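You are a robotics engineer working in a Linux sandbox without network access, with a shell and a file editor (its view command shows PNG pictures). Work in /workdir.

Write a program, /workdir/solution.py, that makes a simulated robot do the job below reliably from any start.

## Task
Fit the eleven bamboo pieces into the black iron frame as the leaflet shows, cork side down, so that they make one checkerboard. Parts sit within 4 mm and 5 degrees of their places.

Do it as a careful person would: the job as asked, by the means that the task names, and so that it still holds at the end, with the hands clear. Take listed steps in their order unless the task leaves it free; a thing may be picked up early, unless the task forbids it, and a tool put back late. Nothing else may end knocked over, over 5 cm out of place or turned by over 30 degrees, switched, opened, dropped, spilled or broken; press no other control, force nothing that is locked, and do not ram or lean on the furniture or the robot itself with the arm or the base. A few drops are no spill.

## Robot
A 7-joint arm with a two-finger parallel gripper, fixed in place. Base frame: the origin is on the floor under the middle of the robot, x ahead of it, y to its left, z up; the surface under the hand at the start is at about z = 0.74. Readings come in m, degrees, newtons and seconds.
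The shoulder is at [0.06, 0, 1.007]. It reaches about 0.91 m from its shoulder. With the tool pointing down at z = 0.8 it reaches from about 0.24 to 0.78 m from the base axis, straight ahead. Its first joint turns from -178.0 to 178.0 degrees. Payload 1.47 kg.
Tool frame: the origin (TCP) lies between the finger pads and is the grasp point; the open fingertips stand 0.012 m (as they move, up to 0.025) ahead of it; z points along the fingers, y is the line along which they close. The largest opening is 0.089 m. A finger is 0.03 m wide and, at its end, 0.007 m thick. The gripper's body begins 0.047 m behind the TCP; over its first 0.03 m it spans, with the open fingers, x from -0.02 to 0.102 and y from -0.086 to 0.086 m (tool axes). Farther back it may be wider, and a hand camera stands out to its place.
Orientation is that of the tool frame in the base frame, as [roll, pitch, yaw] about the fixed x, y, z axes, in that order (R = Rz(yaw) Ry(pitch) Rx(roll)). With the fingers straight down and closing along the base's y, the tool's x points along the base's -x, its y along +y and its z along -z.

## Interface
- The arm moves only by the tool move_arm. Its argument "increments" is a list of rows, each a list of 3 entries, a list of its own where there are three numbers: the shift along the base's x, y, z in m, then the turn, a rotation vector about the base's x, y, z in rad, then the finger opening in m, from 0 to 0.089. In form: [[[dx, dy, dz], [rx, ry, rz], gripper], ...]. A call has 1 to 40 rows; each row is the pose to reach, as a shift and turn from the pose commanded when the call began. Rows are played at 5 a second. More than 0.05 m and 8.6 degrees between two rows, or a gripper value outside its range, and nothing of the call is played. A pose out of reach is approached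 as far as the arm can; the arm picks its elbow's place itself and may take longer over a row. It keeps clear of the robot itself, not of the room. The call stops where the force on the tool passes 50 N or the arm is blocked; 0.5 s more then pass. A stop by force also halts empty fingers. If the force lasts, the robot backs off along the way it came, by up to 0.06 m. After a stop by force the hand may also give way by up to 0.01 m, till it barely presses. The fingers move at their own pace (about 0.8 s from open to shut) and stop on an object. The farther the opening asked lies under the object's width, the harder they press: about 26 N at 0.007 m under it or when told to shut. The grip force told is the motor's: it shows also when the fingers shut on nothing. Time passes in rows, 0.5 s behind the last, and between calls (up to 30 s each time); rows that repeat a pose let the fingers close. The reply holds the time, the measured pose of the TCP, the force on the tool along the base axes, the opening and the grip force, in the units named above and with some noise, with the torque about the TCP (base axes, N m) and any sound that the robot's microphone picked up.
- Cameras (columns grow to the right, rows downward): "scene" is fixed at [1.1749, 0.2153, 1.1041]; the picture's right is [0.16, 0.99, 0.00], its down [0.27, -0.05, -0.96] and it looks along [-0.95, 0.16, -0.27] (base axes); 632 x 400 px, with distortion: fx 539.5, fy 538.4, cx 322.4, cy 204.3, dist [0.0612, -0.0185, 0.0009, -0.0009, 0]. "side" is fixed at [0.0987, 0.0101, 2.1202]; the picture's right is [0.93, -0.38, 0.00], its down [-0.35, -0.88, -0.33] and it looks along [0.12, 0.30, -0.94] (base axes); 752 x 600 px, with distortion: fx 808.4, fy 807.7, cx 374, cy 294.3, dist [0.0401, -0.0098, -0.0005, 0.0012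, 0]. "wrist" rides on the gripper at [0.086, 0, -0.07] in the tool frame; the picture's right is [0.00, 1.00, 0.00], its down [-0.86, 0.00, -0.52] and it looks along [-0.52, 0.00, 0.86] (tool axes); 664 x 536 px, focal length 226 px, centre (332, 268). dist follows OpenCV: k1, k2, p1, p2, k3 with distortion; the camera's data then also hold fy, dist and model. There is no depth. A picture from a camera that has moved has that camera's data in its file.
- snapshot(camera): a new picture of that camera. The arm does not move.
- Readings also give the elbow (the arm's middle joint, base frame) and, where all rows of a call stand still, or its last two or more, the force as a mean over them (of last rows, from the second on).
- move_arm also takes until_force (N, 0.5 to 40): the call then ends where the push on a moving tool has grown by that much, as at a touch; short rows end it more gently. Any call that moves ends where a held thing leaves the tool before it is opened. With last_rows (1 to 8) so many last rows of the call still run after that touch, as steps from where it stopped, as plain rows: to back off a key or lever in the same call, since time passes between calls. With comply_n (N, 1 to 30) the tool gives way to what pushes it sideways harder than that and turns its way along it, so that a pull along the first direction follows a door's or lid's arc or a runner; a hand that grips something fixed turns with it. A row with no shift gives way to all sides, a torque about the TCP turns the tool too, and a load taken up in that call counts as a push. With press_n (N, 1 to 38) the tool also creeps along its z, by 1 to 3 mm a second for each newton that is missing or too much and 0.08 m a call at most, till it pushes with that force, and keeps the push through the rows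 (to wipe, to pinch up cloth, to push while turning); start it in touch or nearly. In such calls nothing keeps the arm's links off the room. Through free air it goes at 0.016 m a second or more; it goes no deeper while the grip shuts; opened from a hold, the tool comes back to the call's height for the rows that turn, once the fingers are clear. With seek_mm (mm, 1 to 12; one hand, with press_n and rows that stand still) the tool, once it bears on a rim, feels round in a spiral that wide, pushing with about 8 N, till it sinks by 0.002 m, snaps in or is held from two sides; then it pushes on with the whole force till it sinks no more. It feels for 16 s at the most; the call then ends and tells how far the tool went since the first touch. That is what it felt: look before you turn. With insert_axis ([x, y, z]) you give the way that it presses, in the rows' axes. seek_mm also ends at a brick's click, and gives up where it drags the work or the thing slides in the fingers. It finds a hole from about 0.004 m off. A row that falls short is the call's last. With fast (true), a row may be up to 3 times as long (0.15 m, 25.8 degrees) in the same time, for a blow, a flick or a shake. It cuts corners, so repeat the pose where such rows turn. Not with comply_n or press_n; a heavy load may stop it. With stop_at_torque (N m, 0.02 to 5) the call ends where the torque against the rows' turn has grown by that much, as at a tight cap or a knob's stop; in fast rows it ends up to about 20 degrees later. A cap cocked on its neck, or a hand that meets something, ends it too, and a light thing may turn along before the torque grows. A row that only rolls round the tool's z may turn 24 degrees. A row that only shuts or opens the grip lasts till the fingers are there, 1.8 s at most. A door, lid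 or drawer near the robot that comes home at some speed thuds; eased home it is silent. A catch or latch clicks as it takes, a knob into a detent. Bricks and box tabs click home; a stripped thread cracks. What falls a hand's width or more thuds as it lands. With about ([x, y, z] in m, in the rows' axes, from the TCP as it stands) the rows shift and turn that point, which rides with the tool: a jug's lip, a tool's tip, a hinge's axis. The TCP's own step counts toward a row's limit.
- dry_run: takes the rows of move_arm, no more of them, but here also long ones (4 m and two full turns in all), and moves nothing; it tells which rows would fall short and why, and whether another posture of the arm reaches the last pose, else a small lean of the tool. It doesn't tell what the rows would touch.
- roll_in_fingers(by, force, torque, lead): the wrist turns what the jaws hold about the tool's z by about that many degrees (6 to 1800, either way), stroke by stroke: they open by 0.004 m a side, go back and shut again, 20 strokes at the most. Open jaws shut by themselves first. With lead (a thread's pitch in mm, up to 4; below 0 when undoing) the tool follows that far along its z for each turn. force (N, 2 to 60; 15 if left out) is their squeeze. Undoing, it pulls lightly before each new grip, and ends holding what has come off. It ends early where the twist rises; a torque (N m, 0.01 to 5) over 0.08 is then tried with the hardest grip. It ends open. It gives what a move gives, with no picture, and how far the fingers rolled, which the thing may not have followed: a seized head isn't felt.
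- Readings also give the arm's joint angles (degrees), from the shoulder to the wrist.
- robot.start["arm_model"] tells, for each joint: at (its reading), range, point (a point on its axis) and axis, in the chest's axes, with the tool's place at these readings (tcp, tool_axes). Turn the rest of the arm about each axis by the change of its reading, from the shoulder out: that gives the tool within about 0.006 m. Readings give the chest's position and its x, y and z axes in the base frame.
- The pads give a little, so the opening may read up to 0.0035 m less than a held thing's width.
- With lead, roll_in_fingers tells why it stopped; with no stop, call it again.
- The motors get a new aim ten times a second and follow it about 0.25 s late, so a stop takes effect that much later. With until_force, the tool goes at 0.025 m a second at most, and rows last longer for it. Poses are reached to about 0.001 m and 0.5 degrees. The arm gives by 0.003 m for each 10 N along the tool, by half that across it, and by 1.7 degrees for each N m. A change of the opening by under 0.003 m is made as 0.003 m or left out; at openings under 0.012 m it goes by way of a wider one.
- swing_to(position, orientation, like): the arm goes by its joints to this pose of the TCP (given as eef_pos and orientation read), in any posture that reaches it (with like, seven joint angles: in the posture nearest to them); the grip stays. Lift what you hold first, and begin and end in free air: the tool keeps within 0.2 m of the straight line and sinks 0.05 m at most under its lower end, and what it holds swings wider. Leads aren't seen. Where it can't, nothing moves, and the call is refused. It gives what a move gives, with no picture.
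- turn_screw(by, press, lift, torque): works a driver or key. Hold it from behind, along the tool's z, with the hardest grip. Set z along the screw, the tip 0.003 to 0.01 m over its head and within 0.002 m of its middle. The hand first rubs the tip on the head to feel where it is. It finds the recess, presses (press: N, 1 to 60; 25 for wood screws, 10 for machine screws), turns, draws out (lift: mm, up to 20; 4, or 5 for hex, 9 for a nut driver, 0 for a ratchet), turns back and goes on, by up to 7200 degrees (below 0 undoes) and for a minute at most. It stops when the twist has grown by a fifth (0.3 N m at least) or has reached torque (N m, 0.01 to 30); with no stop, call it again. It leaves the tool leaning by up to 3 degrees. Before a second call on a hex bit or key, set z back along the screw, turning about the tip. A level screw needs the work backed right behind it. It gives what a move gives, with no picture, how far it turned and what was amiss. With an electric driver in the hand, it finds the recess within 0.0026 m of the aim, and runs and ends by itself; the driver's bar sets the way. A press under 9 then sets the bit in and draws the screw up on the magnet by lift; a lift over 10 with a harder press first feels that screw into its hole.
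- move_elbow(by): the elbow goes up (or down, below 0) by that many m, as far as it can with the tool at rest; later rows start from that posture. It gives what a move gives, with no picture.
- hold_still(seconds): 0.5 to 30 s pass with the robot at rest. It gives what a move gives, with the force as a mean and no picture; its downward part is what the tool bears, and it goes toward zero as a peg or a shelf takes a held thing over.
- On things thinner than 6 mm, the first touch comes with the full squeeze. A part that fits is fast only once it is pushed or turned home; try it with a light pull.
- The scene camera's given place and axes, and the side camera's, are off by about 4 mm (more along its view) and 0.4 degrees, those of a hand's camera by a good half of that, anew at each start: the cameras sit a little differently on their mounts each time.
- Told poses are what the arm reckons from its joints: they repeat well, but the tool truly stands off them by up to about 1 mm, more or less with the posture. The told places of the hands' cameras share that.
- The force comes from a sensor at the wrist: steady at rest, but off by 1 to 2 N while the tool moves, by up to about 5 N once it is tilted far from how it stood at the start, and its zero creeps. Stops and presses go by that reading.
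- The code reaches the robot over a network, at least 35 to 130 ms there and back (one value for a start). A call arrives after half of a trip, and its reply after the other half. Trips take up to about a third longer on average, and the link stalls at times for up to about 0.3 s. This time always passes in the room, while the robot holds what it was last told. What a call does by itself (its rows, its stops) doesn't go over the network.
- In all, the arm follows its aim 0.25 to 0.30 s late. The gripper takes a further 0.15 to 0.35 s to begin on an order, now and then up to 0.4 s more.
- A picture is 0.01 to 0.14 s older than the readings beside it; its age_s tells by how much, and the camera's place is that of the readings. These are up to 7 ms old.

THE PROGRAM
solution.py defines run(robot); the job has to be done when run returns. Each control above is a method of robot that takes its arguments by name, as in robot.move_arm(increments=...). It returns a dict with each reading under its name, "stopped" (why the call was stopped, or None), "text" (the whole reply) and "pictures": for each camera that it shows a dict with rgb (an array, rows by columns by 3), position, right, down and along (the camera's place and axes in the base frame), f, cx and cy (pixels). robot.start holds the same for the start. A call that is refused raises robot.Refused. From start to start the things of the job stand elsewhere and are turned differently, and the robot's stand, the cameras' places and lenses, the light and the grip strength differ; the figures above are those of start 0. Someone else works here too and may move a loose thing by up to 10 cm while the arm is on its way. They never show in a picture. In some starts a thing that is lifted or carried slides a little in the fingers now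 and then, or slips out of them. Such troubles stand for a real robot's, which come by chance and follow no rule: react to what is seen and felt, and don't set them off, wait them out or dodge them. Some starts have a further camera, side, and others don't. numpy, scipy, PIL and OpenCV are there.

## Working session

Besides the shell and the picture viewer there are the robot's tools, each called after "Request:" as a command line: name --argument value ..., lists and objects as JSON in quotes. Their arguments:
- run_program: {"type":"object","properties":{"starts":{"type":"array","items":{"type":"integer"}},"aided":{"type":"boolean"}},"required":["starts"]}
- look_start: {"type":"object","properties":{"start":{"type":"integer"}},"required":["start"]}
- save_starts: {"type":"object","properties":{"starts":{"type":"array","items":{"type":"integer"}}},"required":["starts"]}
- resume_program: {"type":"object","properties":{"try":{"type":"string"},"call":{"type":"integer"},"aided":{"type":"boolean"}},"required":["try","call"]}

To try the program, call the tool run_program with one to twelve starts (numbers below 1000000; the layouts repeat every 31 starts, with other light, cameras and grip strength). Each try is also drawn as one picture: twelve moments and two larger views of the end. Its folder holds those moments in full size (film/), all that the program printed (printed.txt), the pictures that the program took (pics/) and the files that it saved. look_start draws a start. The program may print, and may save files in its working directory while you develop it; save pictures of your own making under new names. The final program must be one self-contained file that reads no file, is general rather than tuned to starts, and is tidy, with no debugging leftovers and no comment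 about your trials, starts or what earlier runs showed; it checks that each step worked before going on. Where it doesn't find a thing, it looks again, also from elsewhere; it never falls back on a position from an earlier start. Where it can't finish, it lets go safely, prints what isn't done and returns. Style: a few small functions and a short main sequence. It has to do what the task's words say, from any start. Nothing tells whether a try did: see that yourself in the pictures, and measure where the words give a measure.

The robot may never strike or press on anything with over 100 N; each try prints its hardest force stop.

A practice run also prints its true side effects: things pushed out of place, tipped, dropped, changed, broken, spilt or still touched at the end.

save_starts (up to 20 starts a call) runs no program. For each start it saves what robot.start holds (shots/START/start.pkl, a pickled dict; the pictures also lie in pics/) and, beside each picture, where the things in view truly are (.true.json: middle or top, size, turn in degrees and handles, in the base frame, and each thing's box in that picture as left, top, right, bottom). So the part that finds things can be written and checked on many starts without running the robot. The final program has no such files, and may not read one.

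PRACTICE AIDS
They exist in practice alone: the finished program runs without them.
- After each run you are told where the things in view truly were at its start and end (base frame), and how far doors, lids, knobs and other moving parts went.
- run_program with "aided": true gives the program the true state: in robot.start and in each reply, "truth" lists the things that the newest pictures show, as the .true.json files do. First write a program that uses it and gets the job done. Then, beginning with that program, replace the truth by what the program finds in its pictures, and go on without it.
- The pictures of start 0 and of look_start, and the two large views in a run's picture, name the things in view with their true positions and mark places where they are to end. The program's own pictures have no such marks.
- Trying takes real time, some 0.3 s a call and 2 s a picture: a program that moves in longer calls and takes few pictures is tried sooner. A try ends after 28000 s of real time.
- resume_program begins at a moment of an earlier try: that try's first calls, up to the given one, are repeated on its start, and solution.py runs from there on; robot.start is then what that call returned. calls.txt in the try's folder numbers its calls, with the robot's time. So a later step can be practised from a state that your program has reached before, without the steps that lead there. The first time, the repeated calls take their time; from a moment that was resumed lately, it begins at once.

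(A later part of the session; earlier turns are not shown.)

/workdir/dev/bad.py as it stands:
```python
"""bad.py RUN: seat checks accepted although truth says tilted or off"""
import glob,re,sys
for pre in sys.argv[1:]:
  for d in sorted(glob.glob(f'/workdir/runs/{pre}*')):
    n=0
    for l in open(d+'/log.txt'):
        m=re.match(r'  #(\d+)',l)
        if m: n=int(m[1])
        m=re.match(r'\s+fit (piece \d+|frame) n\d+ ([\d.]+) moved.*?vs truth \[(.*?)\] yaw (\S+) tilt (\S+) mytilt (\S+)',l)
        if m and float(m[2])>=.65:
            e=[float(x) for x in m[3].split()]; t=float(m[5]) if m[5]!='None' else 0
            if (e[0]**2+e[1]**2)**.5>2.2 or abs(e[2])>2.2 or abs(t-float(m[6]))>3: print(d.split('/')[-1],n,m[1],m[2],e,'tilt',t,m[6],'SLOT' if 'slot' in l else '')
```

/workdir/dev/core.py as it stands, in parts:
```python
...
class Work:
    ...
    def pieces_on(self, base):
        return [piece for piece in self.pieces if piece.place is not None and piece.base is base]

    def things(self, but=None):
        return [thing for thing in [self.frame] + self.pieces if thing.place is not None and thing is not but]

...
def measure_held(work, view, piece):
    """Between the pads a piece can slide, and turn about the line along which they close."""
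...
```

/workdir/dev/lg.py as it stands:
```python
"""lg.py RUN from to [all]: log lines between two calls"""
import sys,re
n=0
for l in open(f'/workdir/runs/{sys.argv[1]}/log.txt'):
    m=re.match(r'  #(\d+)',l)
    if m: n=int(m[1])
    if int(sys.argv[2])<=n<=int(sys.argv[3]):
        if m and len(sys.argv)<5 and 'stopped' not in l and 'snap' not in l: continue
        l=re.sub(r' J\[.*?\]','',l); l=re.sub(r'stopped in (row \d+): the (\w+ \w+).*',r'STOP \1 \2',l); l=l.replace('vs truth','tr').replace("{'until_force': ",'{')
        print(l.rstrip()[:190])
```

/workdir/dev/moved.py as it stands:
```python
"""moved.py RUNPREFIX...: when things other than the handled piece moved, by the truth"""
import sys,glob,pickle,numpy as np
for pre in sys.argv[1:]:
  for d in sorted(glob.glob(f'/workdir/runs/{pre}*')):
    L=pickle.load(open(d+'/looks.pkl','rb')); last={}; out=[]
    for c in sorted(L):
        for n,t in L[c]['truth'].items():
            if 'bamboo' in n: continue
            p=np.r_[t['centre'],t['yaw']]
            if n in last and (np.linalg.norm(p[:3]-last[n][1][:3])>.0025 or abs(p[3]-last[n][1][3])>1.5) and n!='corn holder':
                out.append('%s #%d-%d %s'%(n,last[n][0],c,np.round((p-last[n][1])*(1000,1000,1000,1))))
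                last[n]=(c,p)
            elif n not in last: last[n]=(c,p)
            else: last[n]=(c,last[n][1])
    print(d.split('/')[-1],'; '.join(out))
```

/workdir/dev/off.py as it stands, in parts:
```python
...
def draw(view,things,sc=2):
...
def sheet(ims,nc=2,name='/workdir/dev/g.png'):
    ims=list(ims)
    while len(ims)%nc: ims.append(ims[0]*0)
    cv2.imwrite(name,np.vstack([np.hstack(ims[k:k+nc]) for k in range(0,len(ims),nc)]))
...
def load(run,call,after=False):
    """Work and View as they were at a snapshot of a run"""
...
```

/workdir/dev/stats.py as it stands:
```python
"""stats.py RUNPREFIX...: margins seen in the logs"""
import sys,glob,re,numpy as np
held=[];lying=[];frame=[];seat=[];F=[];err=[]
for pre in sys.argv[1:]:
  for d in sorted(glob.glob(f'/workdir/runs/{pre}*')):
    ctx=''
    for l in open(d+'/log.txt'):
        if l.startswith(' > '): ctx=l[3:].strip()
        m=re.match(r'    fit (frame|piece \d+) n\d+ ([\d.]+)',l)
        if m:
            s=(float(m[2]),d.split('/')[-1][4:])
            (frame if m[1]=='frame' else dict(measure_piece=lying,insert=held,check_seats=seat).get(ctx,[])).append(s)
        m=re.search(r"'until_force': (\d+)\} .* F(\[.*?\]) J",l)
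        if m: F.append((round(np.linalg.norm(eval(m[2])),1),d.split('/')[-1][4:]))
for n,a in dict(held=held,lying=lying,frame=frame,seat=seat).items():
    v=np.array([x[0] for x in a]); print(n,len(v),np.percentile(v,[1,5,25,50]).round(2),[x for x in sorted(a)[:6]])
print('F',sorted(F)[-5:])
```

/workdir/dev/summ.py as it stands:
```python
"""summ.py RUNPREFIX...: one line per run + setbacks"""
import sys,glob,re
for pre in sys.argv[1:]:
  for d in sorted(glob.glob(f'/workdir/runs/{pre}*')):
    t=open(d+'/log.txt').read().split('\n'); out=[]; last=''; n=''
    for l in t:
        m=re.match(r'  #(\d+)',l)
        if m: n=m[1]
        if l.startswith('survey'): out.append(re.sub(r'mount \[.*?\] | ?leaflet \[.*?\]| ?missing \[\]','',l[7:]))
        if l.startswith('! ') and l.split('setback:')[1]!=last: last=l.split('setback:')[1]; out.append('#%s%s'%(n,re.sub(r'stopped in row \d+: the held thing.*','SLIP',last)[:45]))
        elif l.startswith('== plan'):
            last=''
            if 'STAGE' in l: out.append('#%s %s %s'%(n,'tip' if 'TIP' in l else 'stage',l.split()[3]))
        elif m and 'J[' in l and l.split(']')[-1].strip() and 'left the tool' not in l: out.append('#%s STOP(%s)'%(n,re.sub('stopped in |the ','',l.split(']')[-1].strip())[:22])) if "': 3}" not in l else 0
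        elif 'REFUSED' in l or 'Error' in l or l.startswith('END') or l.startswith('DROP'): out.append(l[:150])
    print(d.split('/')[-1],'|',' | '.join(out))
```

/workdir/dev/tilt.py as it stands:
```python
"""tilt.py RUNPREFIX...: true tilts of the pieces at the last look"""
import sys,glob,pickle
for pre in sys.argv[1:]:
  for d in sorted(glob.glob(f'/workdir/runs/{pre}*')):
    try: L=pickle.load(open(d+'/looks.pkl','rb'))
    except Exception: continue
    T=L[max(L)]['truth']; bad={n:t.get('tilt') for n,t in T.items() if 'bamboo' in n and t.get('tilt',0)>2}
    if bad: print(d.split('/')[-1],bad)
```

Request:
run_program --starts '[355,356,357,358,359,360,362,364,365,366,368,370]' --aided true

```text
start 355: the program ran to its end; ended at 495 s after 260 calls; force stops 0; side effects: none; picture: runs/032_start355/film.png
truly, at the start (base frame, m): iron frame middle [0.334, 0.505, 0.749], turned 2.0 degrees; long bamboo piece middle [0.218, 0.324, 0.75], turned 70.0 degrees; square bamboo piece middle [0.141, 0.302, 0.75], turned -174.0 degrees; corner bamboo piece middle [0.509, 0.31, 0.75], turned 170.0 degrees; hooked bamboo piece middle [0.409, 0.309, 0.75], turned -88.0 degrees; stepped bamboo piece middle [0.527, 0.478, 0.75], turned 132.0 degrees; tee bamboo piece middle [0.028, 0.651, 0.75], turned -175.0 degrees; notched bamboo piece middle [0.605, 0.586, 0.75], turned 112.0 degrees; thick bamboo piece middle [0.145, 0.597, 0.75], turned 80.0 degrees; zigzag bamboo piece middle [0.117, 0.519, 0.75], turned 0.0 degrees; angle bamboo piece middle [0.588, 0.344, 0.75], turned 72.0 degrees; crooked bamboo piece middle [0.118, 0.405, 0.75], turned -20.0 degrees
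truly, at the end (base frame, m): iron frame middle [0.334, 0.505, 0.749], turned 2.0 degrees; long bamboo piece middle [0.295, 0.428, 0.758], turned 2.0 degrees; square bamboo piece middle [0.335, 0.462, 0.758], turned 2.0 degrees; corner bamboo piece middle [0.272, 0.481, 0.758], turned 2.0 degrees; hooked bamboo piece middle [0.356, 0.453, 0.758], turned 3.0 degrees; stepped bamboo piece middle [0.271, 0.512, 0.758], turned 2.0 degrees; tee bamboo piece middle [0.397, 0.496, 0.758], turned 1.0 degrees; notched bamboo piece middle [0.386, 0.527, 0.758], turned 2.0 degrees; thick bamboo piece middle [0.398, 0.453, 0.758], turned 2.0 degrees; zigzag bamboo piece middle [0.302, 0.513, 0.758], turned 2.0 degrees; angle bamboo piece middle [0.282, 0.47, 0.758], turned 2.0 degrees; crooked bamboo piece middle [0.344, 0.515, 0.758], turned 2.0 degrees; leaflet middle [0.36, 0.737, 0.873], turned 0.0 degrees; corn holder middle [-0.016, 0.47, 0.749], turned 160.0 degrees; corn holder middle [-0.057, 0.566, 0.749], turned -165.0 degrees; half corn cob middle [-0.06, 0.328, 0.762], turned -10.0 degrees
All eleven pieces sit in the frame.
calls 260 seated 11 cpu 60 tilted {}

start 356: the program ran to its end; ended at 430 s after 243 calls; force stops 0; side effects: none; picture: runs/032_start356/film.png
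truly, at the start (base frame, m): iron frame middle [0.518, 0.51, 0.749], turned 85.0 degrees; long bamboo piece middle [0.438, 0.331, 0.75], turned -87.0 degrees; square bamboo piece middle [0.495, 0.362, 0.75], turned -177.0 degrees; corner bamboo piece middle [0.712, 0.295, 0.75], turned -2.0 degrees; hooked bamboo piece middle [0.576, 0.318, 0.75], turned -100.0 degrees; stepped bamboo piece middle [0.695, 0.368, 0.75], turned 42.0 degrees; tee bamboo piece middle [0.329, 0.367, 0.75], turned -127.0 degrees; notched bamboo piece middle [0.69, 0.579, 0.75], turned -24.0 degrees; thick bamboo piece middle [0.36, 0.484, 0.75], turned 116.0 degrees; zigzag bamboo piece middle [0.189, 0.555, 0.75], turned -130.0 degrees; angle bamboo piece middle [0.697, 0.461, 0.75], turned 74.0 degrees; crooked bamboo piece middle [0.176, 0.329, 0.75], turned -87.0 degrees
truly, at the end (base frame, m): iron frame middle [0.518, 0.51, 0.749], turned 85.0 degrees; long bamboo piece middle [0.589, 0.462, 0.758], turned 85.0 degrees; square bamboo piece middle [0.56, 0.506, 0.758], turned 85.0 degrees; corner bamboo piece middle [0.533, 0.445, 0.758], turned 85.0 degrees; hooked bamboo piece middle [0.573, 0.526, 0.758], turned 85.0 degrees; stepped bamboo piece middle [0.503, 0.448, 0.758], turned 85.0 degrees; tee bamboo piece middle [0.535, 0.571, 0.758], turned 85.0 degrees; notched bamboo piece middle [0.503, 0.563, 0.758], turned 85.0 degrees; thick bamboo piece middle [0.577, 0.567, 0.758], turned 85.0 degrees; zigzag bamboo piece middle [0.505, 0.479, 0.758], turned 85.0 degrees; angle bamboo piece middle [0.545, 0.454, 0.758], turned 84.0 degrees; crooked bamboo piece middle [0.509, 0.521, 0.758], turned 85.0 degrees; leaflet middle [0.466, 0.731, 0.873], turned -1.0 degrees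; corn holder middle [0.084, 0.47, 0.749], turned 160.0 degrees; corn holder middle [0.043, 0.566, 0.749], turned -165.0 degrees; half corn cob middle [0.04, 0.328, 0.762], turned -10.0 degrees
All eleven pieces sit in the frame.
calls 243 seated 11 cpu 39 tilted {}

start 357: the program ran to its end; ended at 494 s after 278 calls; force stops 0; side effects: none; picture: runs/032_start357/film.png
truly, at the start (base frame, m): iron frame middle [0.314, 0.487, 0.749], turned -4.0 degrees; long bamboo piece middle [0.458, 0.308, 0.75], turned 170.0 degrees; square bamboo piece middle [0.37, 0.324, 0.75], turned -27.0 degrees; corner bamboo piece middle [0.468, 0.378, 0.75], turned -179.0 degrees; hooked bamboo piece middle [0.255, 0.324, 0.75], turned -93.0 degrees; stepped bamboo piece middle [0.509, 0.488, 0.75], turned 138.0 degrees; tee bamboo piece middle [0.126, 0.39, 0.75], turned 20.0 degrees; notched bamboo piece middle [0.577, 0.401, 0.75], turned -86.0 degrees; thick bamboo piece middle [-0.009, 0.601, 0.75], turned -83.0 degrees; zigzag bamboo piece middle [0.141, 0.568, 0.75], turned 111.0 degrees; angle bamboo piece middle [0.566, 0.307, 0.75], turned -167.0 degrees; crooked bamboo piece middle [0.038, 0.423, 0.75], turned 94.0 degrees
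truly, at the end (base frame, m): iron frame middle [0.314, 0.487, 0.749], turned -4.0 degrees; long bamboo piece middle [0.267, 0.415, 0.758], turned -4.0 degrees; square bamboo piece middle [0.311, 0.444, 0.758], turned -3.0 degrees; corner bamboo piece middle [0.25, 0.469, 0.758], turned -3.0 degrees; hooked bamboo piece middle [0.332, 0.433, 0.758], turned -4.0 degrees; stepped bamboo piece middle [0.252, 0.5, 0.758], turned -4.0 degrees; tee bamboo piece middle [0.376, 0.471, 0.758], turned -4.0 degrees; notched bamboo piece middle [0.368, 0.503, 0.758], turned -4.0 degrees; thick bamboo piece middle [0.373, 0.429, 0.758], turned -4.0 degrees; zigzag bamboo piece middle [0.284, 0.498, 0.758], turned -4.0 degrees; angle bamboo piece middle [0.259, 0.458, 0.758], turned -4.0 degrees; crooked bamboo piece middle [0.325, 0.496, 0.758], turned 176.0 degrees; leaflet middle [0.335, 0.729, 0.873], turned 2.0 degrees; corn holder middle [-0.066, 0.47, 0.749], turned 160.0 degrees; half corn cob middle [-0.11, 0.328, 0.762], turned -10.0 degrees; corn holder middle [-0.107, 0.566, 0.749], turned -165.0 degrees
All eleven pieces sit in the frame.
calls 278 seated 11 cpu 53 tilted {}

start 358: the program ran to its end; ended at 403 s after 222 calls; force stops 0; side effects: none; picture: runs/032_start358/film.png
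truly, at the start (base frame, m): iron frame middle [0.41, 0.565, 0.749], turned 0.0 degrees; long bamboo piece middle [0.312, 0.355, 0.75], turned -134.0 degrees; square bamboo piece middle [0.501, 0.365, 0.75], turned 40.0 degrees; corner bamboo piece middle [0.669, 0.354, 0.75], turned -96.0 degrees; hooked bamboo piece middle [0.416, 0.349, 0.75], turned 33.0 degrees; stepped bamboo piece middle [0.612, 0.476, 0.75], turned -34.0 degrees; tee bamboo piece middle [0.233, 0.52, 0.75], turned 167.0 degrees; notched bamboo piece middle [0.621, 0.59, 0.75], turned 57.0 degrees; thick bamboo piece middle [0.221, 0.613, 0.75], turned 96.0 degrees; zigzag bamboo piece middle [0.122, 0.677, 0.75], turned -48.0 degrees; angle bamboo piece middle [0.587, 0.359, 0.75], turned 112.0 degrees; crooked bamboo piece middle [0.205, 0.375, 0.75], turned -173.0 degrees; corn holder middle [-0.053, 0.504, 0.749], turned 120.0 degrees; corn holder middle [0.033, 0.52, 0.749], turned 160.0 degrees; half corn cob middle [-0.01, 0.378, 0.762], turned -10.0 degrees; corn holder middle [-0.007, 0.616, 0.749], turned -165.0 degrees
truly, at the end (base frame, m): iron frame middle [0.41, 0.565, 0.749], turned 0.0 degrees; long bamboo piece middle [0.368, 0.491, 0.758], turned -1.0 degrees; square bamboo piece middle [0.41, 0.522, 0.758], turned -179.0 degrees; corner bamboo piece middle [0.346, 0.544, 0.758], turned 0.0 degrees; hooked bamboo piece middle [0.431, 0.512, 0.758], turned 1.0 degrees; stepped bamboo piece middle [0.347, 0.575, 0.758], turned 0.0 degrees; tee bamboo piece middle [0.473, 0.555, 0.758], turned 0.0 degrees; notched bamboo piece middle [0.462, 0.585, 0.758], turned 1.0 degrees; thick bamboo piece middle [0.473, 0.511, 0.758], turned 0.0 degrees; zigzag bamboo piece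 middle [0.379, 0.575, 0.758], turned 0.0 degrees; angle bamboo piece middle [0.357, 0.533, 0.758], turned 0.0 degrees; crooked bamboo piece middle [0.42, 0.575, 0.758], turned 0.0 degrees; leaflet middle [0.424, 0.781, 0.873], turned 1.0 degrees; corn holder middle [0.033, 0.52, 0.749], turned 160.0 degrees; corn holder middle [-0.007, 0.616, 0.749], turned -165.0 degrees; half corn cob middle [-0.01, 0.378, 0.762], turned -10.0 degrees
All eleven pieces sit in the frame.
calls 222 seated 11 cpu 40 tilted {}

start 359: the program ran to its end; ended at 401 s after 233 calls; force stops 0; side effects: none; picture: runs/032_start359/film.png
truly, at the start (base frame, m): iron frame middle [0.405, 0.508, 0.749], turned -6.0 degrees; long bamboo piece middle [0.388, 0.334, 0.75], turned 49.0 degrees; square bamboo piece middle [0.102, 0.345, 0.75], turned 178.0 degrees; corner bamboo piece middle [0.584, 0.435, 0.75], turned 152.0 degrees; hooked bamboo piece middle [0.154, 0.57, 0.75], turned -101.0 degrees; stepped bamboo piece middle [0.665, 0.313, 0.75], turned -177.0 degrees; tee bamboo piece middle [0.244, 0.31, 0.75], turned 11.0 degrees; notched bamboo piece middle [0.551, 0.574, 0.75], turned 93.0 degrees; thick bamboo piece middle [0.251, 0.587, 0.75], turned 90.0 degrees; zigzag bamboo piece middle [0.127, 0.49, 0.75], turned -5.0 degrees; angle bamboo piece middle [0.54, 0.327, 0.75], turned 129.0 degrees; crooked bamboo piece middle [0.222, 0.424, 0.75], turned 170.0 degrees
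truly, at the end (base frame, m): iron frame middle [0.405, 0.508, 0.749], turned -6.0 degrees; long bamboo piece middle [0.355, 0.438, 0.758], turned -6.0 degrees; square bamboo piece middle [0.4, 0.465, 0.758], turned -6.0 degrees; corner bamboo piece middle [0.34, 0.493, 0.758], turned -6.0 degrees; hooked bamboo piece middle [0.42, 0.453, 0.758], turned -6.0 degrees; stepped bamboo piece middle [0.343, 0.524, 0.758], turned -6.0 degrees; tee bamboo piece middle [0.466, 0.49, 0.758], turned -6.0 degrees; notched bamboo piece middle [0.459, 0.522, 0.758], turned -6.0 degrees; thick bamboo piece middle [0.462, 0.448, 0.758], turned -7.0 degrees; zigzag bamboo piece middle [0.375, 0.52, 0.758], turned -6.0 degrees; angle bamboo piece middle [0.35, 0.481, 0.758], turned -6.0 degrees; crooked bamboo piece middle [0.416, 0.516, 0.758], turned 174.0 degrees; leaflet middle [0.41, 0.737, 0.873], turned 0.0 degrees; corn holder middle [0.034, 0.47, 0.749], turned 160.0 degrees; corn holder middle [-0.007, 0.566, 0.749], turned -165.0 degrees; half corn cob middle [-0.01, 0.328, 0.762], turned -10.0 degrees
All eleven pieces sit in the frame.
calls 233 seated 11 cpu 44 tilted {}

start 360: the program ran to its end; ended at 408 s after 235 calls; force stops 0; side effects: none; picture: runs/032_start360/film.png
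truly, at the start (base frame, m): iron frame middle [0.372, 0.511, 0.749], turned -1.0 degrees; long bamboo piece middle [0.205, 0.46, 0.75], turned -1.0 degrees; square bamboo piece middle [0.091, 0.324, 0.75], turned 116.0 degrees; corner bamboo piece middle [0.575, 0.581, 0.75], turned 31.0 degrees; hooked bamboo piece middle [0.179, 0.398, 0.75], turned -55.0 degrees; stepped bamboo piece middle [0.371, 0.304, 0.75], turned -118.0 degrees; tee bamboo piece middle [0.202, 0.525, 0.75], turned 119.0 degrees; notched bamboo piece middle [0.6, 0.336, 0.75], turned 77.0 degrees; thick bamboo piece middle [0.279, 0.307, 0.75], turned -59.0 degrees; zigzag bamboo piece middle [0.066, 0.581, 0.75], turned 177.0 degrees; angle bamboo piece middle [0.477, 0.34, 0.75], turned 31.0 degrees; crooked bamboo piece middle [0.077, 0.445, 0.75], turned 113.0 degrees
truly, at the end (base frame, m): iron frame middle [0.372, 0.511, 0.749], turned -1.0 degrees; long bamboo piece middle [0.329, 0.438, 0.758], turned 0.0 degrees; square bamboo piece middle [0.37, 0.469, 0.758], turned 179.0 degrees; corner bamboo piece middle [0.308, 0.49, 0.758], turned 0.0 degrees; hooked bamboo piece middle [0.392, 0.457, 0.758], turned -1.0 degrees; stepped bamboo piece middle [0.308, 0.521, 0.758], turned -1.0 degrees; tee bamboo piece middle [0.435, 0.499, 0.758], turned 0.0 degrees; notched bamboo piece middle [0.424, 0.531, 0.758], turned 0.0 degrees; thick bamboo piece middle [0.434, 0.457, 0.758], turned -2.0 degrees; zigzag bamboo piece middle [0.34, 0.521, 0.758], turned 0.0 degrees; angle bamboo piece middle [0.318, 0.48, 0.758], turned 0.0 degrees; crooked bamboo piece middle [0.382, 0.521, 0.758], turned 180.0 degrees; leaflet middle [0.36, 0.737, 0.873], turned 0.0 degrees; corn holder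 middle [-0.016, 0.47, 0.749], turned 160.0 degrees; corn holder middle [-0.057, 0.566, 0.749], turned -165.0 degrees; half corn cob middle [-0.06, 0.328, 0.762], turned -10.0 degrees
All eleven pieces sit in the frame.
calls 235 seated 11 cpu 53 tilted {}

start 362: the program ran to its end; ended at 371 s after 213 calls; force stops 0; side effects: none; picture: runs/032_start362/film.png
truly, at the start (base frame, m): iron frame middle [0.317, 0.597, 0.749], turned -1.0 degrees; long bamboo piece middle [0.518, 0.385, 0.75], turned -145.0 degrees; square bamboo piece middle [0.539, 0.567, 0.75], turned 56.0 degrees; corner bamboo piece middle [0.477, 0.482, 0.75], turned 178.0 degrees; hooked bamboo piece middle [0.157, 0.399, 0.75], turned 116.0 degrees; stepped bamboo piece middle [0.464, 0.555, 0.75], turned -12.0 degrees; tee bamboo piece middle [0.142, 0.511, 0.75], turned -10.0 degrees; notched bamboo piece middle [0.285, 0.409, 0.75], turned -11.0 degrees; thick bamboo piece middle [0.113, 0.661, 0.75], turned -113.0 degrees; zigzag bamboo piece middle [0.021, 0.397, 0.75], turned -3.0 degrees; angle bamboo piece middle [0.504, 0.678, 0.75], turned -112.0 degrees; crooked bamboo piece middle [0.035, 0.525, 0.75], turned 105.0 degrees
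truly, at the end (base frame, m): iron frame middle [0.317, 0.597, 0.749], turned -1.0 degrees; long bamboo piece middle [0.273, 0.523, 0.758], turned -1.0 degrees; square bamboo piece middle [0.316, 0.554, 0.758], turned 180.0 degrees; corner bamboo piece middle [0.254, 0.577, 0.758], turned -2.0 degrees; hooked bamboo piece middle [0.337, 0.543, 0.758], turned -1.0 degrees; stepped bamboo piece middle [0.254, 0.608, 0.758], turned -2.0 degrees; tee bamboo piece middle [0.38, 0.584, 0.758], turned -2.0 degrees; notched bamboo piece middle [0.37, 0.616, 0.758], turned -1.0 degrees; thick bamboo piece middle [0.379, 0.542, 0.758], turned 0.0 degrees; zigzag bamboo piece middle [0.286, 0.607, 0.758], turned -1.0 degrees; angle bamboo piece middle [0.263, 0.566, 0.758], turned -1.0 degrees; crooked bamboo piece middle [0.328, 0.606, 0.758], turned 179.0 degrees; leaflet middle [0.31, 0.837, 0.873], turned 0.0 degrees; corn holder middle [-0.066, 0.57, 0.749], turned 160.0 degrees; half corn cob middle [-0.11, 0.428, 0.762], turned -10.0 degrees; corn holder middle [-0.107, 0.666, 0.749], turned -165.0 degrees
All eleven pieces sit in the frame.
calls 213 seated 11 cpu 42 tilted {}

start 364: the program ran to its end; ended at 443 s after 254 calls; force stops 0; side effects: none; picture: runs/032_start364/film.png
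truly, at the start (base frame, m): iron frame middle [0.398, 0.57, 0.749], turned 2.0 degrees; long bamboo piece middle [0.465, 0.324, 0.75], turned 8.0 degrees; square bamboo piece middle [0.654, 0.347, 0.75], turned 80.0 degrees; corner bamboo piece middle [0.544, 0.573, 0.75], turned -125.0 degrees; hooked bamboo piece middle [0.164, 0.358, 0.75], turned 108.0 degrees; stepped bamboo piece middle [0.431, 0.415, 0.75], turned -1.0 degrees; tee bamboo piece middle [0.505, 0.4, 0.75], turned 2.0 degrees; notched bamboo piece middle [0.643, 0.584, 0.75], turned 122.0 degrees; thick bamboo piece middle [0.136, 0.651, 0.75], turned -93.0 degrees; zigzag bamboo piece middle [0.24, 0.529, 0.75], turned -158.0 degrees; angle bamboo piece middle [0.621, 0.447, 0.75], turned 170.0 degrees; crooked bamboo piece middle [0.349, 0.375, 0.75], turned -158.0 degrees; half corn cob middle [-0.01, 0.378, 0.762], turned -10.0 degrees; corn holder middle [0.034, 0.52, 0.749], turned 160.0 degrees; corn holder middle [-0.053, 0.504, 0.749], turned 120.0 degrees; corn holder middle [-0.007, 0.616, 0.749], turned -165.0 degrees
truly, at the end (base frame, m): iron frame middle [0.398, 0.57, 0.749], turned 2.0 degrees; long bamboo piece middle [0.359, 0.494, 0.758], turned 2.0 degrees; square bamboo piece middle [0.4, 0.527, 0.758], turned -180.0 degrees; corner bamboo piece middle [0.336, 0.546, 0.758], turned 1.0 degrees; hooked bamboo piece middle [0.421, 0.517, 0.758], turned 2.0 degrees; stepped bamboo piece middle [0.335, 0.577, 0.758], turned 1.0 degrees; tee bamboo piece middle [0.462, 0.561, 0.758], turned 2.0 degrees; notched bamboo piece middle [0.45, 0.592, 0.758], turned 2.0 degrees; thick bamboo piece middle [0.463, 0.518, 0.758], turned 1.0 degrees; zigzag bamboo piece middle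 [0.366, 0.579, 0.758], turned 2.0 degrees; angle bamboo piece middle [0.347, 0.536, 0.758], turned 2.0 degrees; crooked bamboo piece middle [0.408, 0.58, 0.758], turned 1.0 degrees; leaflet middle [0.41, 0.787, 0.873], turned 0.0 degrees; corn holder middle [0.034, 0.52, 0.749], turned 160.0 degrees; corn holder middle [-0.007, 0.616, 0.749], turned -165.0 degrees; half corn cob middle [-0.01, 0.378, 0.762], turned -10.0 degrees
All eleven pieces sit in the frame.
calls 254 seated 11 cpu 50 tilted {}

start 365: the program ran to its end; ended at 471 s after 274 calls; force stops 0; side effects: none; picture: runs/032_start365/film.png
truly, at the start (base frame, m): iron frame middle [0.46, 0.515, 0.749], turned 0.0 degrees; long bamboo piece middle [0.635, 0.343, 0.75], turned 26.0 degrees; square bamboo piece middle [0.73, 0.324, 0.75], turned -45.0 degrees; corner bamboo piece middle [0.435, 0.346, 0.75], turned 126.0 degrees; hooked bamboo piece middle [0.355, 0.267, 0.75], turned 118.0 degrees; stepped bamboo piece middle [0.608, 0.451, 0.75], turned 8.0 degrees; tee bamboo piece middle [0.262, 0.463, 0.75], turned 97.0 degrees; notched bamboo piece middle [0.701, 0.427, 0.75], turned 26.0 degrees; thick bamboo piece middle [0.317, 0.362, 0.75], turned -129.0 degrees; zigzag bamboo piece middle [0.239, 0.557, 0.75], turned -176.0 degrees; angle bamboo piece middle [0.652, 0.567, 0.75], turned 169.0 degrees; crooked bamboo piece middle [0.208, 0.317, 0.75], turned -45.0 degrees; leaflet middle [0.47, 0.73, 0.873], turned 1.0 degrees; corn holder middle [0.083, 0.47, 0.749], turned 160.0 degrees
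truly, at the end (base frame, m): iron frame middle [0.46, 0.515, 0.749], turned 0.0 degrees; long bamboo piece middle [0.418, 0.44, 0.758], turned 1.0 degrees; square bamboo piece middle [0.46, 0.472, 0.758], turned 0.0 degrees; corner bamboo piece middle [0.397, 0.494, 0.758], turned 0.0 degrees; hooked bamboo piece middle [0.481, 0.462, 0.758], turned 0.0 degrees; stepped bamboo piece middle [0.397, 0.525, 0.758], turned 0.0 degrees; tee bamboo piece middle [0.523, 0.504, 0.758], turned 1.0 degrees; notched bamboo piece middle [0.513, 0.536, 0.758], turned 0.0 degrees; thick bamboo piece middle [0.523, 0.462, 0.758], turned 0.0 degrees; zigzag bamboo piece middle [0.429, 0.525, 0.758], turned 1.0 degrees; angle bamboo piece middle [0.407, 0.484, 0.758], turned -1.0 degrees; crooked bamboo piece middle [0.471, 0.525, 0.758], turned 0.0 degrees; leaflet middle [0.47, 0.73, 0.873], turned 1.0 degrees; corn holder middle [0.083, 0.47, 0.749], turned 160.0 degrees; corn holder middle [0.043, 0.566, 0.749], turned -165.0 degrees; half corn cob middle [0.04, 0.328, 0.762], turned -10.0 degrees
All eleven pieces sit in the frame.
calls 274 seated 11 cpu 52 tilted {}

start 366: the program ran to its end; ended at 391 s after 226 calls; force stops 0; side effects: none; picture: runs/032_start366/film.png
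truly, at the start (base frame, m): iron frame middle [0.41, 0.565, 0.749], turned 0.0 degrees; long bamboo piece middle [0.217, 0.529, 0.75], turned -151.0 degrees; square bamboo piece middle [0.596, 0.567, 0.75], turned 29.0 degrees; corner bamboo piece middle [0.448, 0.352, 0.75], turned 111.0 degrees; hooked bamboo piece middle [0.362, 0.415, 0.75], turned -65.0 degrees; stepped bamboo piece middle [0.652, 0.335, 0.75], turned -114.0 degrees; tee bamboo piece middle [0.258, 0.625, 0.75], turned 67.0 degrees; notched bamboo piece middle [0.557, 0.398, 0.75], turned 179.0 degrees; thick bamboo piece middle [0.135, 0.653, 0.75], turned -6.0 degrees; zigzag bamboo piece middle [0.115, 0.514, 0.75], turned -84.0 degrees; angle bamboo piece middle [0.648, 0.431, 0.75], turned 96.0 degrees; crooked bamboo piece middle [0.175, 0.36, 0.75], turned 162.0 degrees
truly, at the end (base frame, m): iron frame middle [0.41, 0.565, 0.749], turned 0.0 degrees; long bamboo piece middle [0.368, 0.491, 0.758], turned 0.0 degrees; square bamboo piece middle [0.409, 0.523, 0.758], turned -180.0 degrees; corner bamboo piece middle [0.347, 0.543, 0.758], turned 0.0 degrees; hooked bamboo piece middle [0.431, 0.512, 0.758], turned 0.0 degrees; stepped bamboo piece middle [0.347, 0.575, 0.758], turned 0.0 degrees; tee bamboo piece middle [0.473, 0.554, 0.758], turned 0.0 degrees; notched bamboo piece middle [0.462, 0.585, 0.758], turned 0.0 degrees; thick bamboo piece middle [0.473, 0.512, 0.758], turned 0.0 degrees; zigzag bamboo piece middle [0.379, 0.575, 0.758], turned 0.0 degrees; angle bamboo piece middle [0.357, 0.533, 0.758], turned 0.0 degrees; crooked bamboo piece middle [0.421, 0.575, 0.758], turned -180.0 degrees; leaflet middle [0.41, 0.787, 0.873], turned 0.0 degrees; corn holder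 middle [0.034, 0.52, 0.749], turned 160.0 degrees; corn holder middle [-0.007, 0.616, 0.749], turned -165.0 degrees; half corn cob middle [-0.01, 0.378, 0.762], turned -10.0 degrees
All eleven pieces sit in the frame.
calls 226 seated 11 cpu 42 tilted {}

start 368: the program ran to its end; ended at 520 s after 288 calls; force stops 0; side effects: none; picture: runs/032_start368/film.png
truly, at the start (base frame, m): iron frame middle [0.41, 0.565, 0.749], turned 0.0 degrees; long bamboo piece middle [0.435, 0.441, 0.75], turned -177.0 degrees; square bamboo piece middle [0.601, 0.348, 0.75], turned -33.0 degrees; corner bamboo piece middle [0.508, 0.329, 0.75], turned -174.0 degrees; hooked bamboo piece middle [0.318, 0.419, 0.75], turned 93.0 degrees; stepped bamboo piece middle [0.422, 0.372, 0.75], turned 178.0 degrees; tee bamboo piece middle [0.15, 0.759, 0.75], turned 22.0 degrees; notched bamboo piece middle [0.58, 0.578, 0.75], turned 147.0 degrees; thick bamboo piece middle [0.223, 0.5, 0.75], turned -172.0 degrees; zigzag bamboo piece middle [0.13, 0.557, 0.75], turned 172.0 degrees; angle bamboo piece middle [0.575, 0.448, 0.75], turned 96.0 degrees; crooked bamboo piece middle [0.134, 0.366, 0.75], turned 110.0 degrees
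truly, at the end (base frame, m): iron frame middle [0.41, 0.565, 0.749], turned 0.0 degrees; long bamboo piece middle [0.367, 0.491, 0.758], turned 1.0 degrees; square bamboo piece middle [0.41, 0.523, 0.758], turned 0.0 degrees; corner bamboo piece middle [0.347, 0.543, 0.758], turned 0.0 degrees; hooked bamboo piece middle [0.43, 0.512, 0.758], turned 0.0 degrees; stepped bamboo piece middle [0.347, 0.574, 0.758], turned 0.0 degrees; tee bamboo piece middle [0.473, 0.554, 0.758], turned 0.0 degrees; notched bamboo piece middle [0.462, 0.585, 0.758], turned 0.0 degrees; thick bamboo piece middle [0.473, 0.512, 0.758], turned 1.0 degrees; zigzag bamboo piece middle [0.379, 0.575, 0.758], turned 0.0 degrees; angle bamboo piece middle [0.358, 0.533, 0.758], turned 0.0 degrees; crooked bamboo piece middle [0.42, 0.575, 0.758], turned -180.0 degrees; leaflet middle [0.418, 0.78, 0.873], turned 2.0 degrees; corn holder middle [0.034, 0.52, 0.749], turned 160.0 degrees; corn holder middle [-0.007, 0.616, 0.749], turned -165.0 degrees; half corn cob middle [-0.01, 0.378, 0.762], turned -10.0 degrees
All eleven pieces sit in the frame.
calls 288 seated 11 cpu 60 tilted {}

start 370: the program ran to its end; ended at 490 s after 273 calls; force stops 0; side effects: none; picture: runs/032_start370/film.png
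truly, at the start (base frame, m): iron frame middle [0.364, 0.518, 0.749], turned 1.0 degrees; long bamboo piece middle [0.482, 0.318, 0.75], turned -146.0 degrees; square bamboo piece middle [0.51, 0.581, 0.75], turned 168.0 degrees; corner bamboo piece middle [0.139, 0.346, 0.75], turned 48.0 degrees; hooked bamboo piece middle [0.185, 0.429, 0.75], turned 11.0 degrees; stepped bamboo piece middle [0.525, 0.496, 0.75], turned -73.0 degrees; tee bamboo piece middle [0.2, 0.568, 0.75], turned -155.0 degrees; notched bamboo piece middle [0.586, 0.578, 0.75], turned -124.0 degrees; thick bamboo piece middle [0.32, 0.363, 0.75], turned 77.0 degrees; zigzag bamboo piece middle [0.048, 0.582, 0.75], turned -136.0 degrees; angle bamboo piece middle [0.593, 0.346, 0.75], turned 98.0 degrees; crooked bamboo piece middle [0.088, 0.46, 0.75], turned 119.0 degrees; leaflet middle [0.36, 0.737, 0.873], turned 0.0 degrees; corn holder middle [-0.016, 0.47, 0.749], turned 160.0 degrees; half corn cob middle [-0.06, 0.328, 0.762], turned -10.0 degrees; corn holder middle [-0.057, 0.566, 0.749], turned -165.0 degrees
truly, at the end (base frame, m): iron frame middle [0.364, 0.518, 0.749], turned 1.0 degrees; long bamboo piece middle [0.324, 0.443, 0.758], turned 0.0 degrees; square bamboo piece middle [0.366, 0.476, 0.758], turned -179.0 degrees; corner bamboo piece middle [0.301, 0.496, 0.758], turned 0.0 degrees; hooked bamboo piece middle [0.386, 0.465, 0.758], turned 1.0 degrees; stepped bamboo piece middle [0.301, 0.527, 0.758], turned 0.0 degrees; tee bamboo piece middle [0.427, 0.508, 0.758], turned 1.0 degrees; notched bamboo piece middle [0.417, 0.539, 0.758], turned 1.0 degrees; thick bamboo piece middle [0.427, 0.466, 0.758], turned 1.0 degrees; zigzag bamboo piece middle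 [0.333, 0.528, 0.758], turned 1.0 degrees; angle bamboo piece middle [0.313, 0.486, 0.758], turned 1.0 degrees; crooked bamboo piece middle [0.375, 0.528, 0.758], turned -180.0 degrees; leaflet middle [0.36, 0.737, 0.873], turned 0.0 degrees; corn holder middle [-0.016, 0.47, 0.749], turned 160.0 degrees; corn holder middle [-0.057, 0.566, 0.749], turned -165.0 degrees; half corn cob middle [-0.06, 0.328, 0.762], turned -10.0 degrees
All eleven pieces sit in the frame.
calls 273 seated 11 cpu 64 tilted {}
```

```bash
cd /workdir/dev; python summ.py 032; python tilt.py 032; python stats.py 032; python bad.py 032 | grep -v ' [5-9] frame'; python moved.py 031 032 | cut -c1-200
```

```text
032_start355 |  | #65 stage 4 | #83 SLIP | #158 SLIP | END seated 11
032_start356 |  | #71 stage 4 | #152 STOP(row 3: force on tool c) | END seated 11
032_start357 |  | #22 piece 1 has slid in the fingers | #77 SLIP | #93 piece 3 has slid in the fingers | END seated 11
032_start358 |  | END seated 11
032_start359 |  | END seated 11
032_start360 |  | #179 the fingers did not close on piece 10 | #184 piece 10 is not where it was | END seated 11
032_start362 |  | END seated 11
032_start364 |  | #30 STOP(row 9: force on tool c) | #75 stage 4 | END seated 11
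032_start365 |  | #100 SLIP | #115 SLIP | #163 stage 7 | END seated 11
032_start366 |  | END seated 11
032_start368 |  | #40 SLIP | #51 piece 2 is not where it was | #67 piece 2 has slid in the fingers | #112 stage 4 | #141 stage 5 | END seated 11
032_start370 |  | #54 piece 3 has slid in the fingers | #88 SLIP | #104 SLIP | #120 piece 4 has slid in the fingers | END seated 11
held 137 [0.88 0.91 0.94 0.96] [(0.67, 'start360'), (0.88, 'start357'), (0.89, 'start358'), (0.89, 'start362'), (0.9, 'start355'), (0.9, 'start357')]
lying 179 [0.68 0.88 0.92 0.94] [(0.04, 'start368'), (0.06, 'start360'), (0.85, 'start365'), (0.86, 'start355'), (0.86, 'start366'), (0.86, 'start370')]
frame 301 [0.72 0.85 0.95 0.97] [(0.22, 'start366'), (0.33, 'start359'), (0.72, 'start368'), (0.72, 'start368'), (0.75, 'start370'), (0.76, 'start370')]
seat 272 [0.87 0.9  0.93 0.95] [(0.84, 'start356'), (0.85, 'start357'), (0.87, 'start357'), (0.87, 'start358'), (0.88, 'start355'), (0.88, 'start357')]
F [(np.float64(1.8), 'start366'), (np.float64(1.9), 'start370'), (np.float64(2.4), 'start355'), (np.float64(2.4), 'start357'), (np.float64(2.4), 'start364')]
032_start355 37 frame 0.96 [2.3, 0.1, 0.5] tilt 0.0 0 
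032_start355 46 frame 0.97 [2.2, 0.1, 0.7] tilt 0.0 0 
032_start355 193 piece 8 0.96 [1.8, -0.4, 2.3] tilt 1.0 0 
032_start355 220 piece 9 0.91 [2.6, 0.0, 1.5] tilt 0.0 0 SLOT
032_start357 165 piece 6 0.90 [0.7, 0.2, 1.6] tilt 4.0 0 
032_start360 160 piece 9 0.67 [0.6, -2.8, 0.8] tilt 0.0 1 
032_start370 120 piece 4 0.97 [-0.0, 0.4, 0.5] tilt 7.0 3 
031_start341 
031_start343 
031_start344 
031_start345 leaflet #28-30 [-600.    0.    0.    0.]; leaflet #30-37 [600.   0.   0.   0.]
031_start346 
031_start347 
031_start348 
031_start350 
031_start351 
031_start352 
031_start353 
031_start354 
032_start355 leaflet #111-113 [-600.    0.    0.    0.]; leaflet #113-120 [600.   0.   0.   0.]
032_start356 
032_start357 
032_start358 
032_start359 
032_start360 
032_start362 half corn cob #30-32 [-180.    0.    0.    6.]; half corn cob #32-38 [180.   0.   0.  -6.]
032_start364 
032_start365 
032_start366 
032_start368 half corn cob #94-100 [-180.    0.    0.    6.]; half corn cob #174-181 [180.   0.   0.  -6.]
032_start370 
```

```bash
cd /workdir/dev; python lg.py 032_start360 152 176 all | cut -c1-200; grep -B1 -A1 'fit piece.* n1 0.70' ../runs/030_start156/log.txt | cut -c1-200; cat > t45.py <<'E'
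from off import *
ims=[]
for run,call in [('032_start360',160)]:
    w,v=load(run,call); p=w.pieces_on(w.arm)[0]
    ims.append(draw(v,w.things(),3)[350:1150,600:1400])
    measure_held(w,v,p); ims.append(draw(v,w.things(),3)[350:1150,600:1400])
sheet(ims)
E
python t45.py
```

```text
  #152 snapshot
 > measure_piece
    fit piece 9 n2 0.93 moved [-0.38 0.46 0.02 | 0.00 -0.00 0.36]  tr [ 0.2 -0.3  0. ] yaw 0.4 tilt 0 mytilt 0
    CORK mytilt 0 tr [ 0.2 -0.3  0. ] yaw 0.4 tilt 0
== plan piece 9 cost 1.7 width 20 grip [ 0.  0. 33.]: r0.48 az72 turn-73 lean0 -> r0.51 az58 turn-59 lean0 SLOT (3.3s)
  #153 move n2  t273 pos [0.2057, 0.46, 0.8181] ori [-180.0, 0.1, -1.1] g36.3/0 F[-0.2, 0.2, -0.3]
  #154 snapshot
 > measure_piece
    fit piece 9 n2 0.94 moved [0.12 -0.01 0.13 | -0.00 0.00 0.11]  tr [ 0.3 -0.3  0.2] yaw 0.5 tilt 0 mytilt 0
 > take
  #155 move n2  t275 pos [0.2053, 0.459, 0.7934] ori [-179.9, 0.1, -0.2] g36.3/0 F[-0.4, 0.2, -0.1]
  #156 move n11 {5} t278 pos [0.2056, 0.4599, 0.7728] ori [-179.9, 0.1, -0.3] g36.3/0 F[-0.1, 0.2, -0.1]
  #157 move n3  t279 pos [0.2056, 0.4599, 0.7729] ori [-179.9, 0.1, -0.3] g20.5/16 F[-0.3, 0.3, -0.2]
  #158 move n3  t280 pos [0.2057, 0.4598, 0.8235] ori [-179.9, 0.1, -0.3] g20.5/16 F[-0.4, 0.1, -0.4]
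 > insert
  #159 move n5  t282 pos [0.3293, 0.4358, 0.8226] ori [-180.0, -0.2, -0.5] g20.5/16 F[-0.2, 0.3, -0.4]
  #160 snapshot
    fit piece 9 n1 0.67 moved [0.63 -1.58 0.96 | 0.01 -0.66 -0.03]  tr [ 0.6 -2.8  0.8] yaw -0.5 tilt 0 mytilt 1
    fit frame n1 0.95 moved [-0.11 0.07 0.07 | 0.00 -0.02 0.00]  tr [-0.1 -0.6  0.1] yaw 0.5 tilt 0 mytilt 0
    seats 1:-0.6,-0.1,-0.1 2:0.1,-0.4,0.4 3:-0.5,0.4,0.3 4:-0.4,0.3,0.4 5:-0.2,0.3,-0.2 6:-0.5,0.1,0.3 7:-0.8,-0.3,0.2 8:0.1,-0.5,-0.7
    way in [-0.00 -2.50 0.00 | 0.00 -0.00 -0.00]
  #161 move n3  t284 pos [0.329, 0.4363, 0.8036] ori [180.0, 0.7, -0.6] g20.5/16 F[-0.2, 0.0, -0.4]
  #162 move n3  t285 pos [0.3292, 0.4358, 0.8036] ori [180.0, 0.7, -0.6] g20.5/16 F[-0.2, 0.2, -0.2]
  #163 move n3  t286 pos [0.3294, 0.4358, 0.8036] ori [180.0, 0.7, -0.6] g20.5/16 F[-0.2, 0.5, -0.5]
  #164 move n3  t287 pos [0.3293, 0.4348, 0.8037] ori [180.0, 0.7, -0.6] g20.5/16 F[-0.1, -0.1, -0.5]
  #165 move n3  t288 pos [0.3295, 0.4352, 0.8037] ori [180.0, 0.7, -0.6] g20.5/16 F[-0.3, 0.1, -0.6]
  #166 move n11 {10} t291 pos [0.3296, 0.4356, 0.7934] ori [180.0, 0.7, -0.5] g20.5/16 F[-0.2, 0.6, -0.5]
  #167 move n3  t292 pos [0.329, 0.4378, 0.7935] ori [180.0, 0.7, -0.6] g20.5/16 F[-0.1, 0.0, -0.4]
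  #168 move n1 {6} t293 pos [0.3289, 0.4378, 0.7934] ori [179.9, 0.2, -0.5] g20.5/16 F[-0.3, 0.3, -0.3]
  #169 move n3  t295 pos [0.3289, 0.4378, 0.7935] ori [179.9, 0.2, -0.5] g28.8/0 F[0.1, 0.2, -0.1]
  #170 move n2  t296 pos [0.329, 0.4372, 0.8287] ori [180.0, 0.2, -0.6] g28.8/0 F[-0.2, 0.3, -0.3]
  #171 snapshot
 > check_seats
    fit frame n1 0.77 moved [0.14 -0.24 -0.04 | -0.01 0.00 -0.04]  tr [ 0.1 -0.9 -0. ] yaw 0.4 tilt 0 mytilt 0
    fit frame n10 0.78 moved [0.14 -0.24 -0.04 | -0.01 0.00 -0.05]  tr [ 0.1 -0.9 -0. ] yaw 0.4 tilt 0 mytilt 0
    seats 1:-0.6,-0.5,-0.1 2:-0.0,0.1,0.4 3:-0.5,0.3,0.1 4:-0.5,0.1,0.5 5:-0.2,0.1,-0.1 6:-0.4,0.0,0.3 7:-0.8,0.4,0.7 8:-0.1,0.8,-0.4 9:0.2,0.4,0.2
    fit piece 9 n1 0.93 moved [-0.08 0.28 -0.17 | -0.06 0.03 0.04] slot [0.15 0.67 -0.17 | -0.06 0.03 0.24] tr [ 0.5 -1.1  0. ] yaw -0.4 tilt 0 mytilt 0
 > check_cork
  #172 move n2  t298 pos [0.3291, 0.4373, 0.824] ori [179.9, 0.2, -0.5] g49.5/0 F[-0.2, 0.3, -0.2]
  #173 snapshot
 > measure_piece
    fit piece 9 n2 0.92 moved [-0.17 0.04 -0.01 | 0.02 0.08 0.06] slot [-0.02 0.71 -0.01 | 0.02 0.08 0.30] tr [ 0.3 -1.   0.2] yaw -0.4 tilt 0 mytilt 0
    CORK mytilt 0 tr [ 0.3 -1.   0.2] yaw -0.4 tilt 0
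== plan piece 10 cost 2.3 width 20 grip [11.  7. 33.]: r0.41 az71 turn143 lean-0 -> r0.58 az54 turn-144 lean0 SLOT (3.3s)
  #174 move n22  t307 pos [0.2226, 0.4077, 0.8197] ori [179.7, 0.0, 163.1] g36.7/0 F[-0.3, 0.2, -0.3]
  #175 move n8  t309 pos [0.1921, 0.3931, 0.8182] ori [-179.9, 0.1, -145.8] g36.7/0 F[0.0, 0.3, -0.4]
  #176 snapshot
 > measure_piece
    fit piece 10 n2 0.94 moved [0.43 0.52 0.01 | -0.00 0.00 -0.12]  tr [1.3 0.  0. ] yaw -0.6 tilt 0 mytilt 0
 > take
  #56 snapshot
    fit piece 3 n1 0.70 moved [-0.35 0.13 -0.16 | 0.03 -0.03 -0.02]  vs truth [-0.5 -0.2 -0.6] yaw -0.1 tilt 0 mytilt 0
    fit frame n1 0.96 moved [-0.19 0.13 -0.43 | -0.03 -0.08 0.03]  vs truth [-0.3 -0.  -0.4] yaw -0.2 tilt 0 mytilt 0
```

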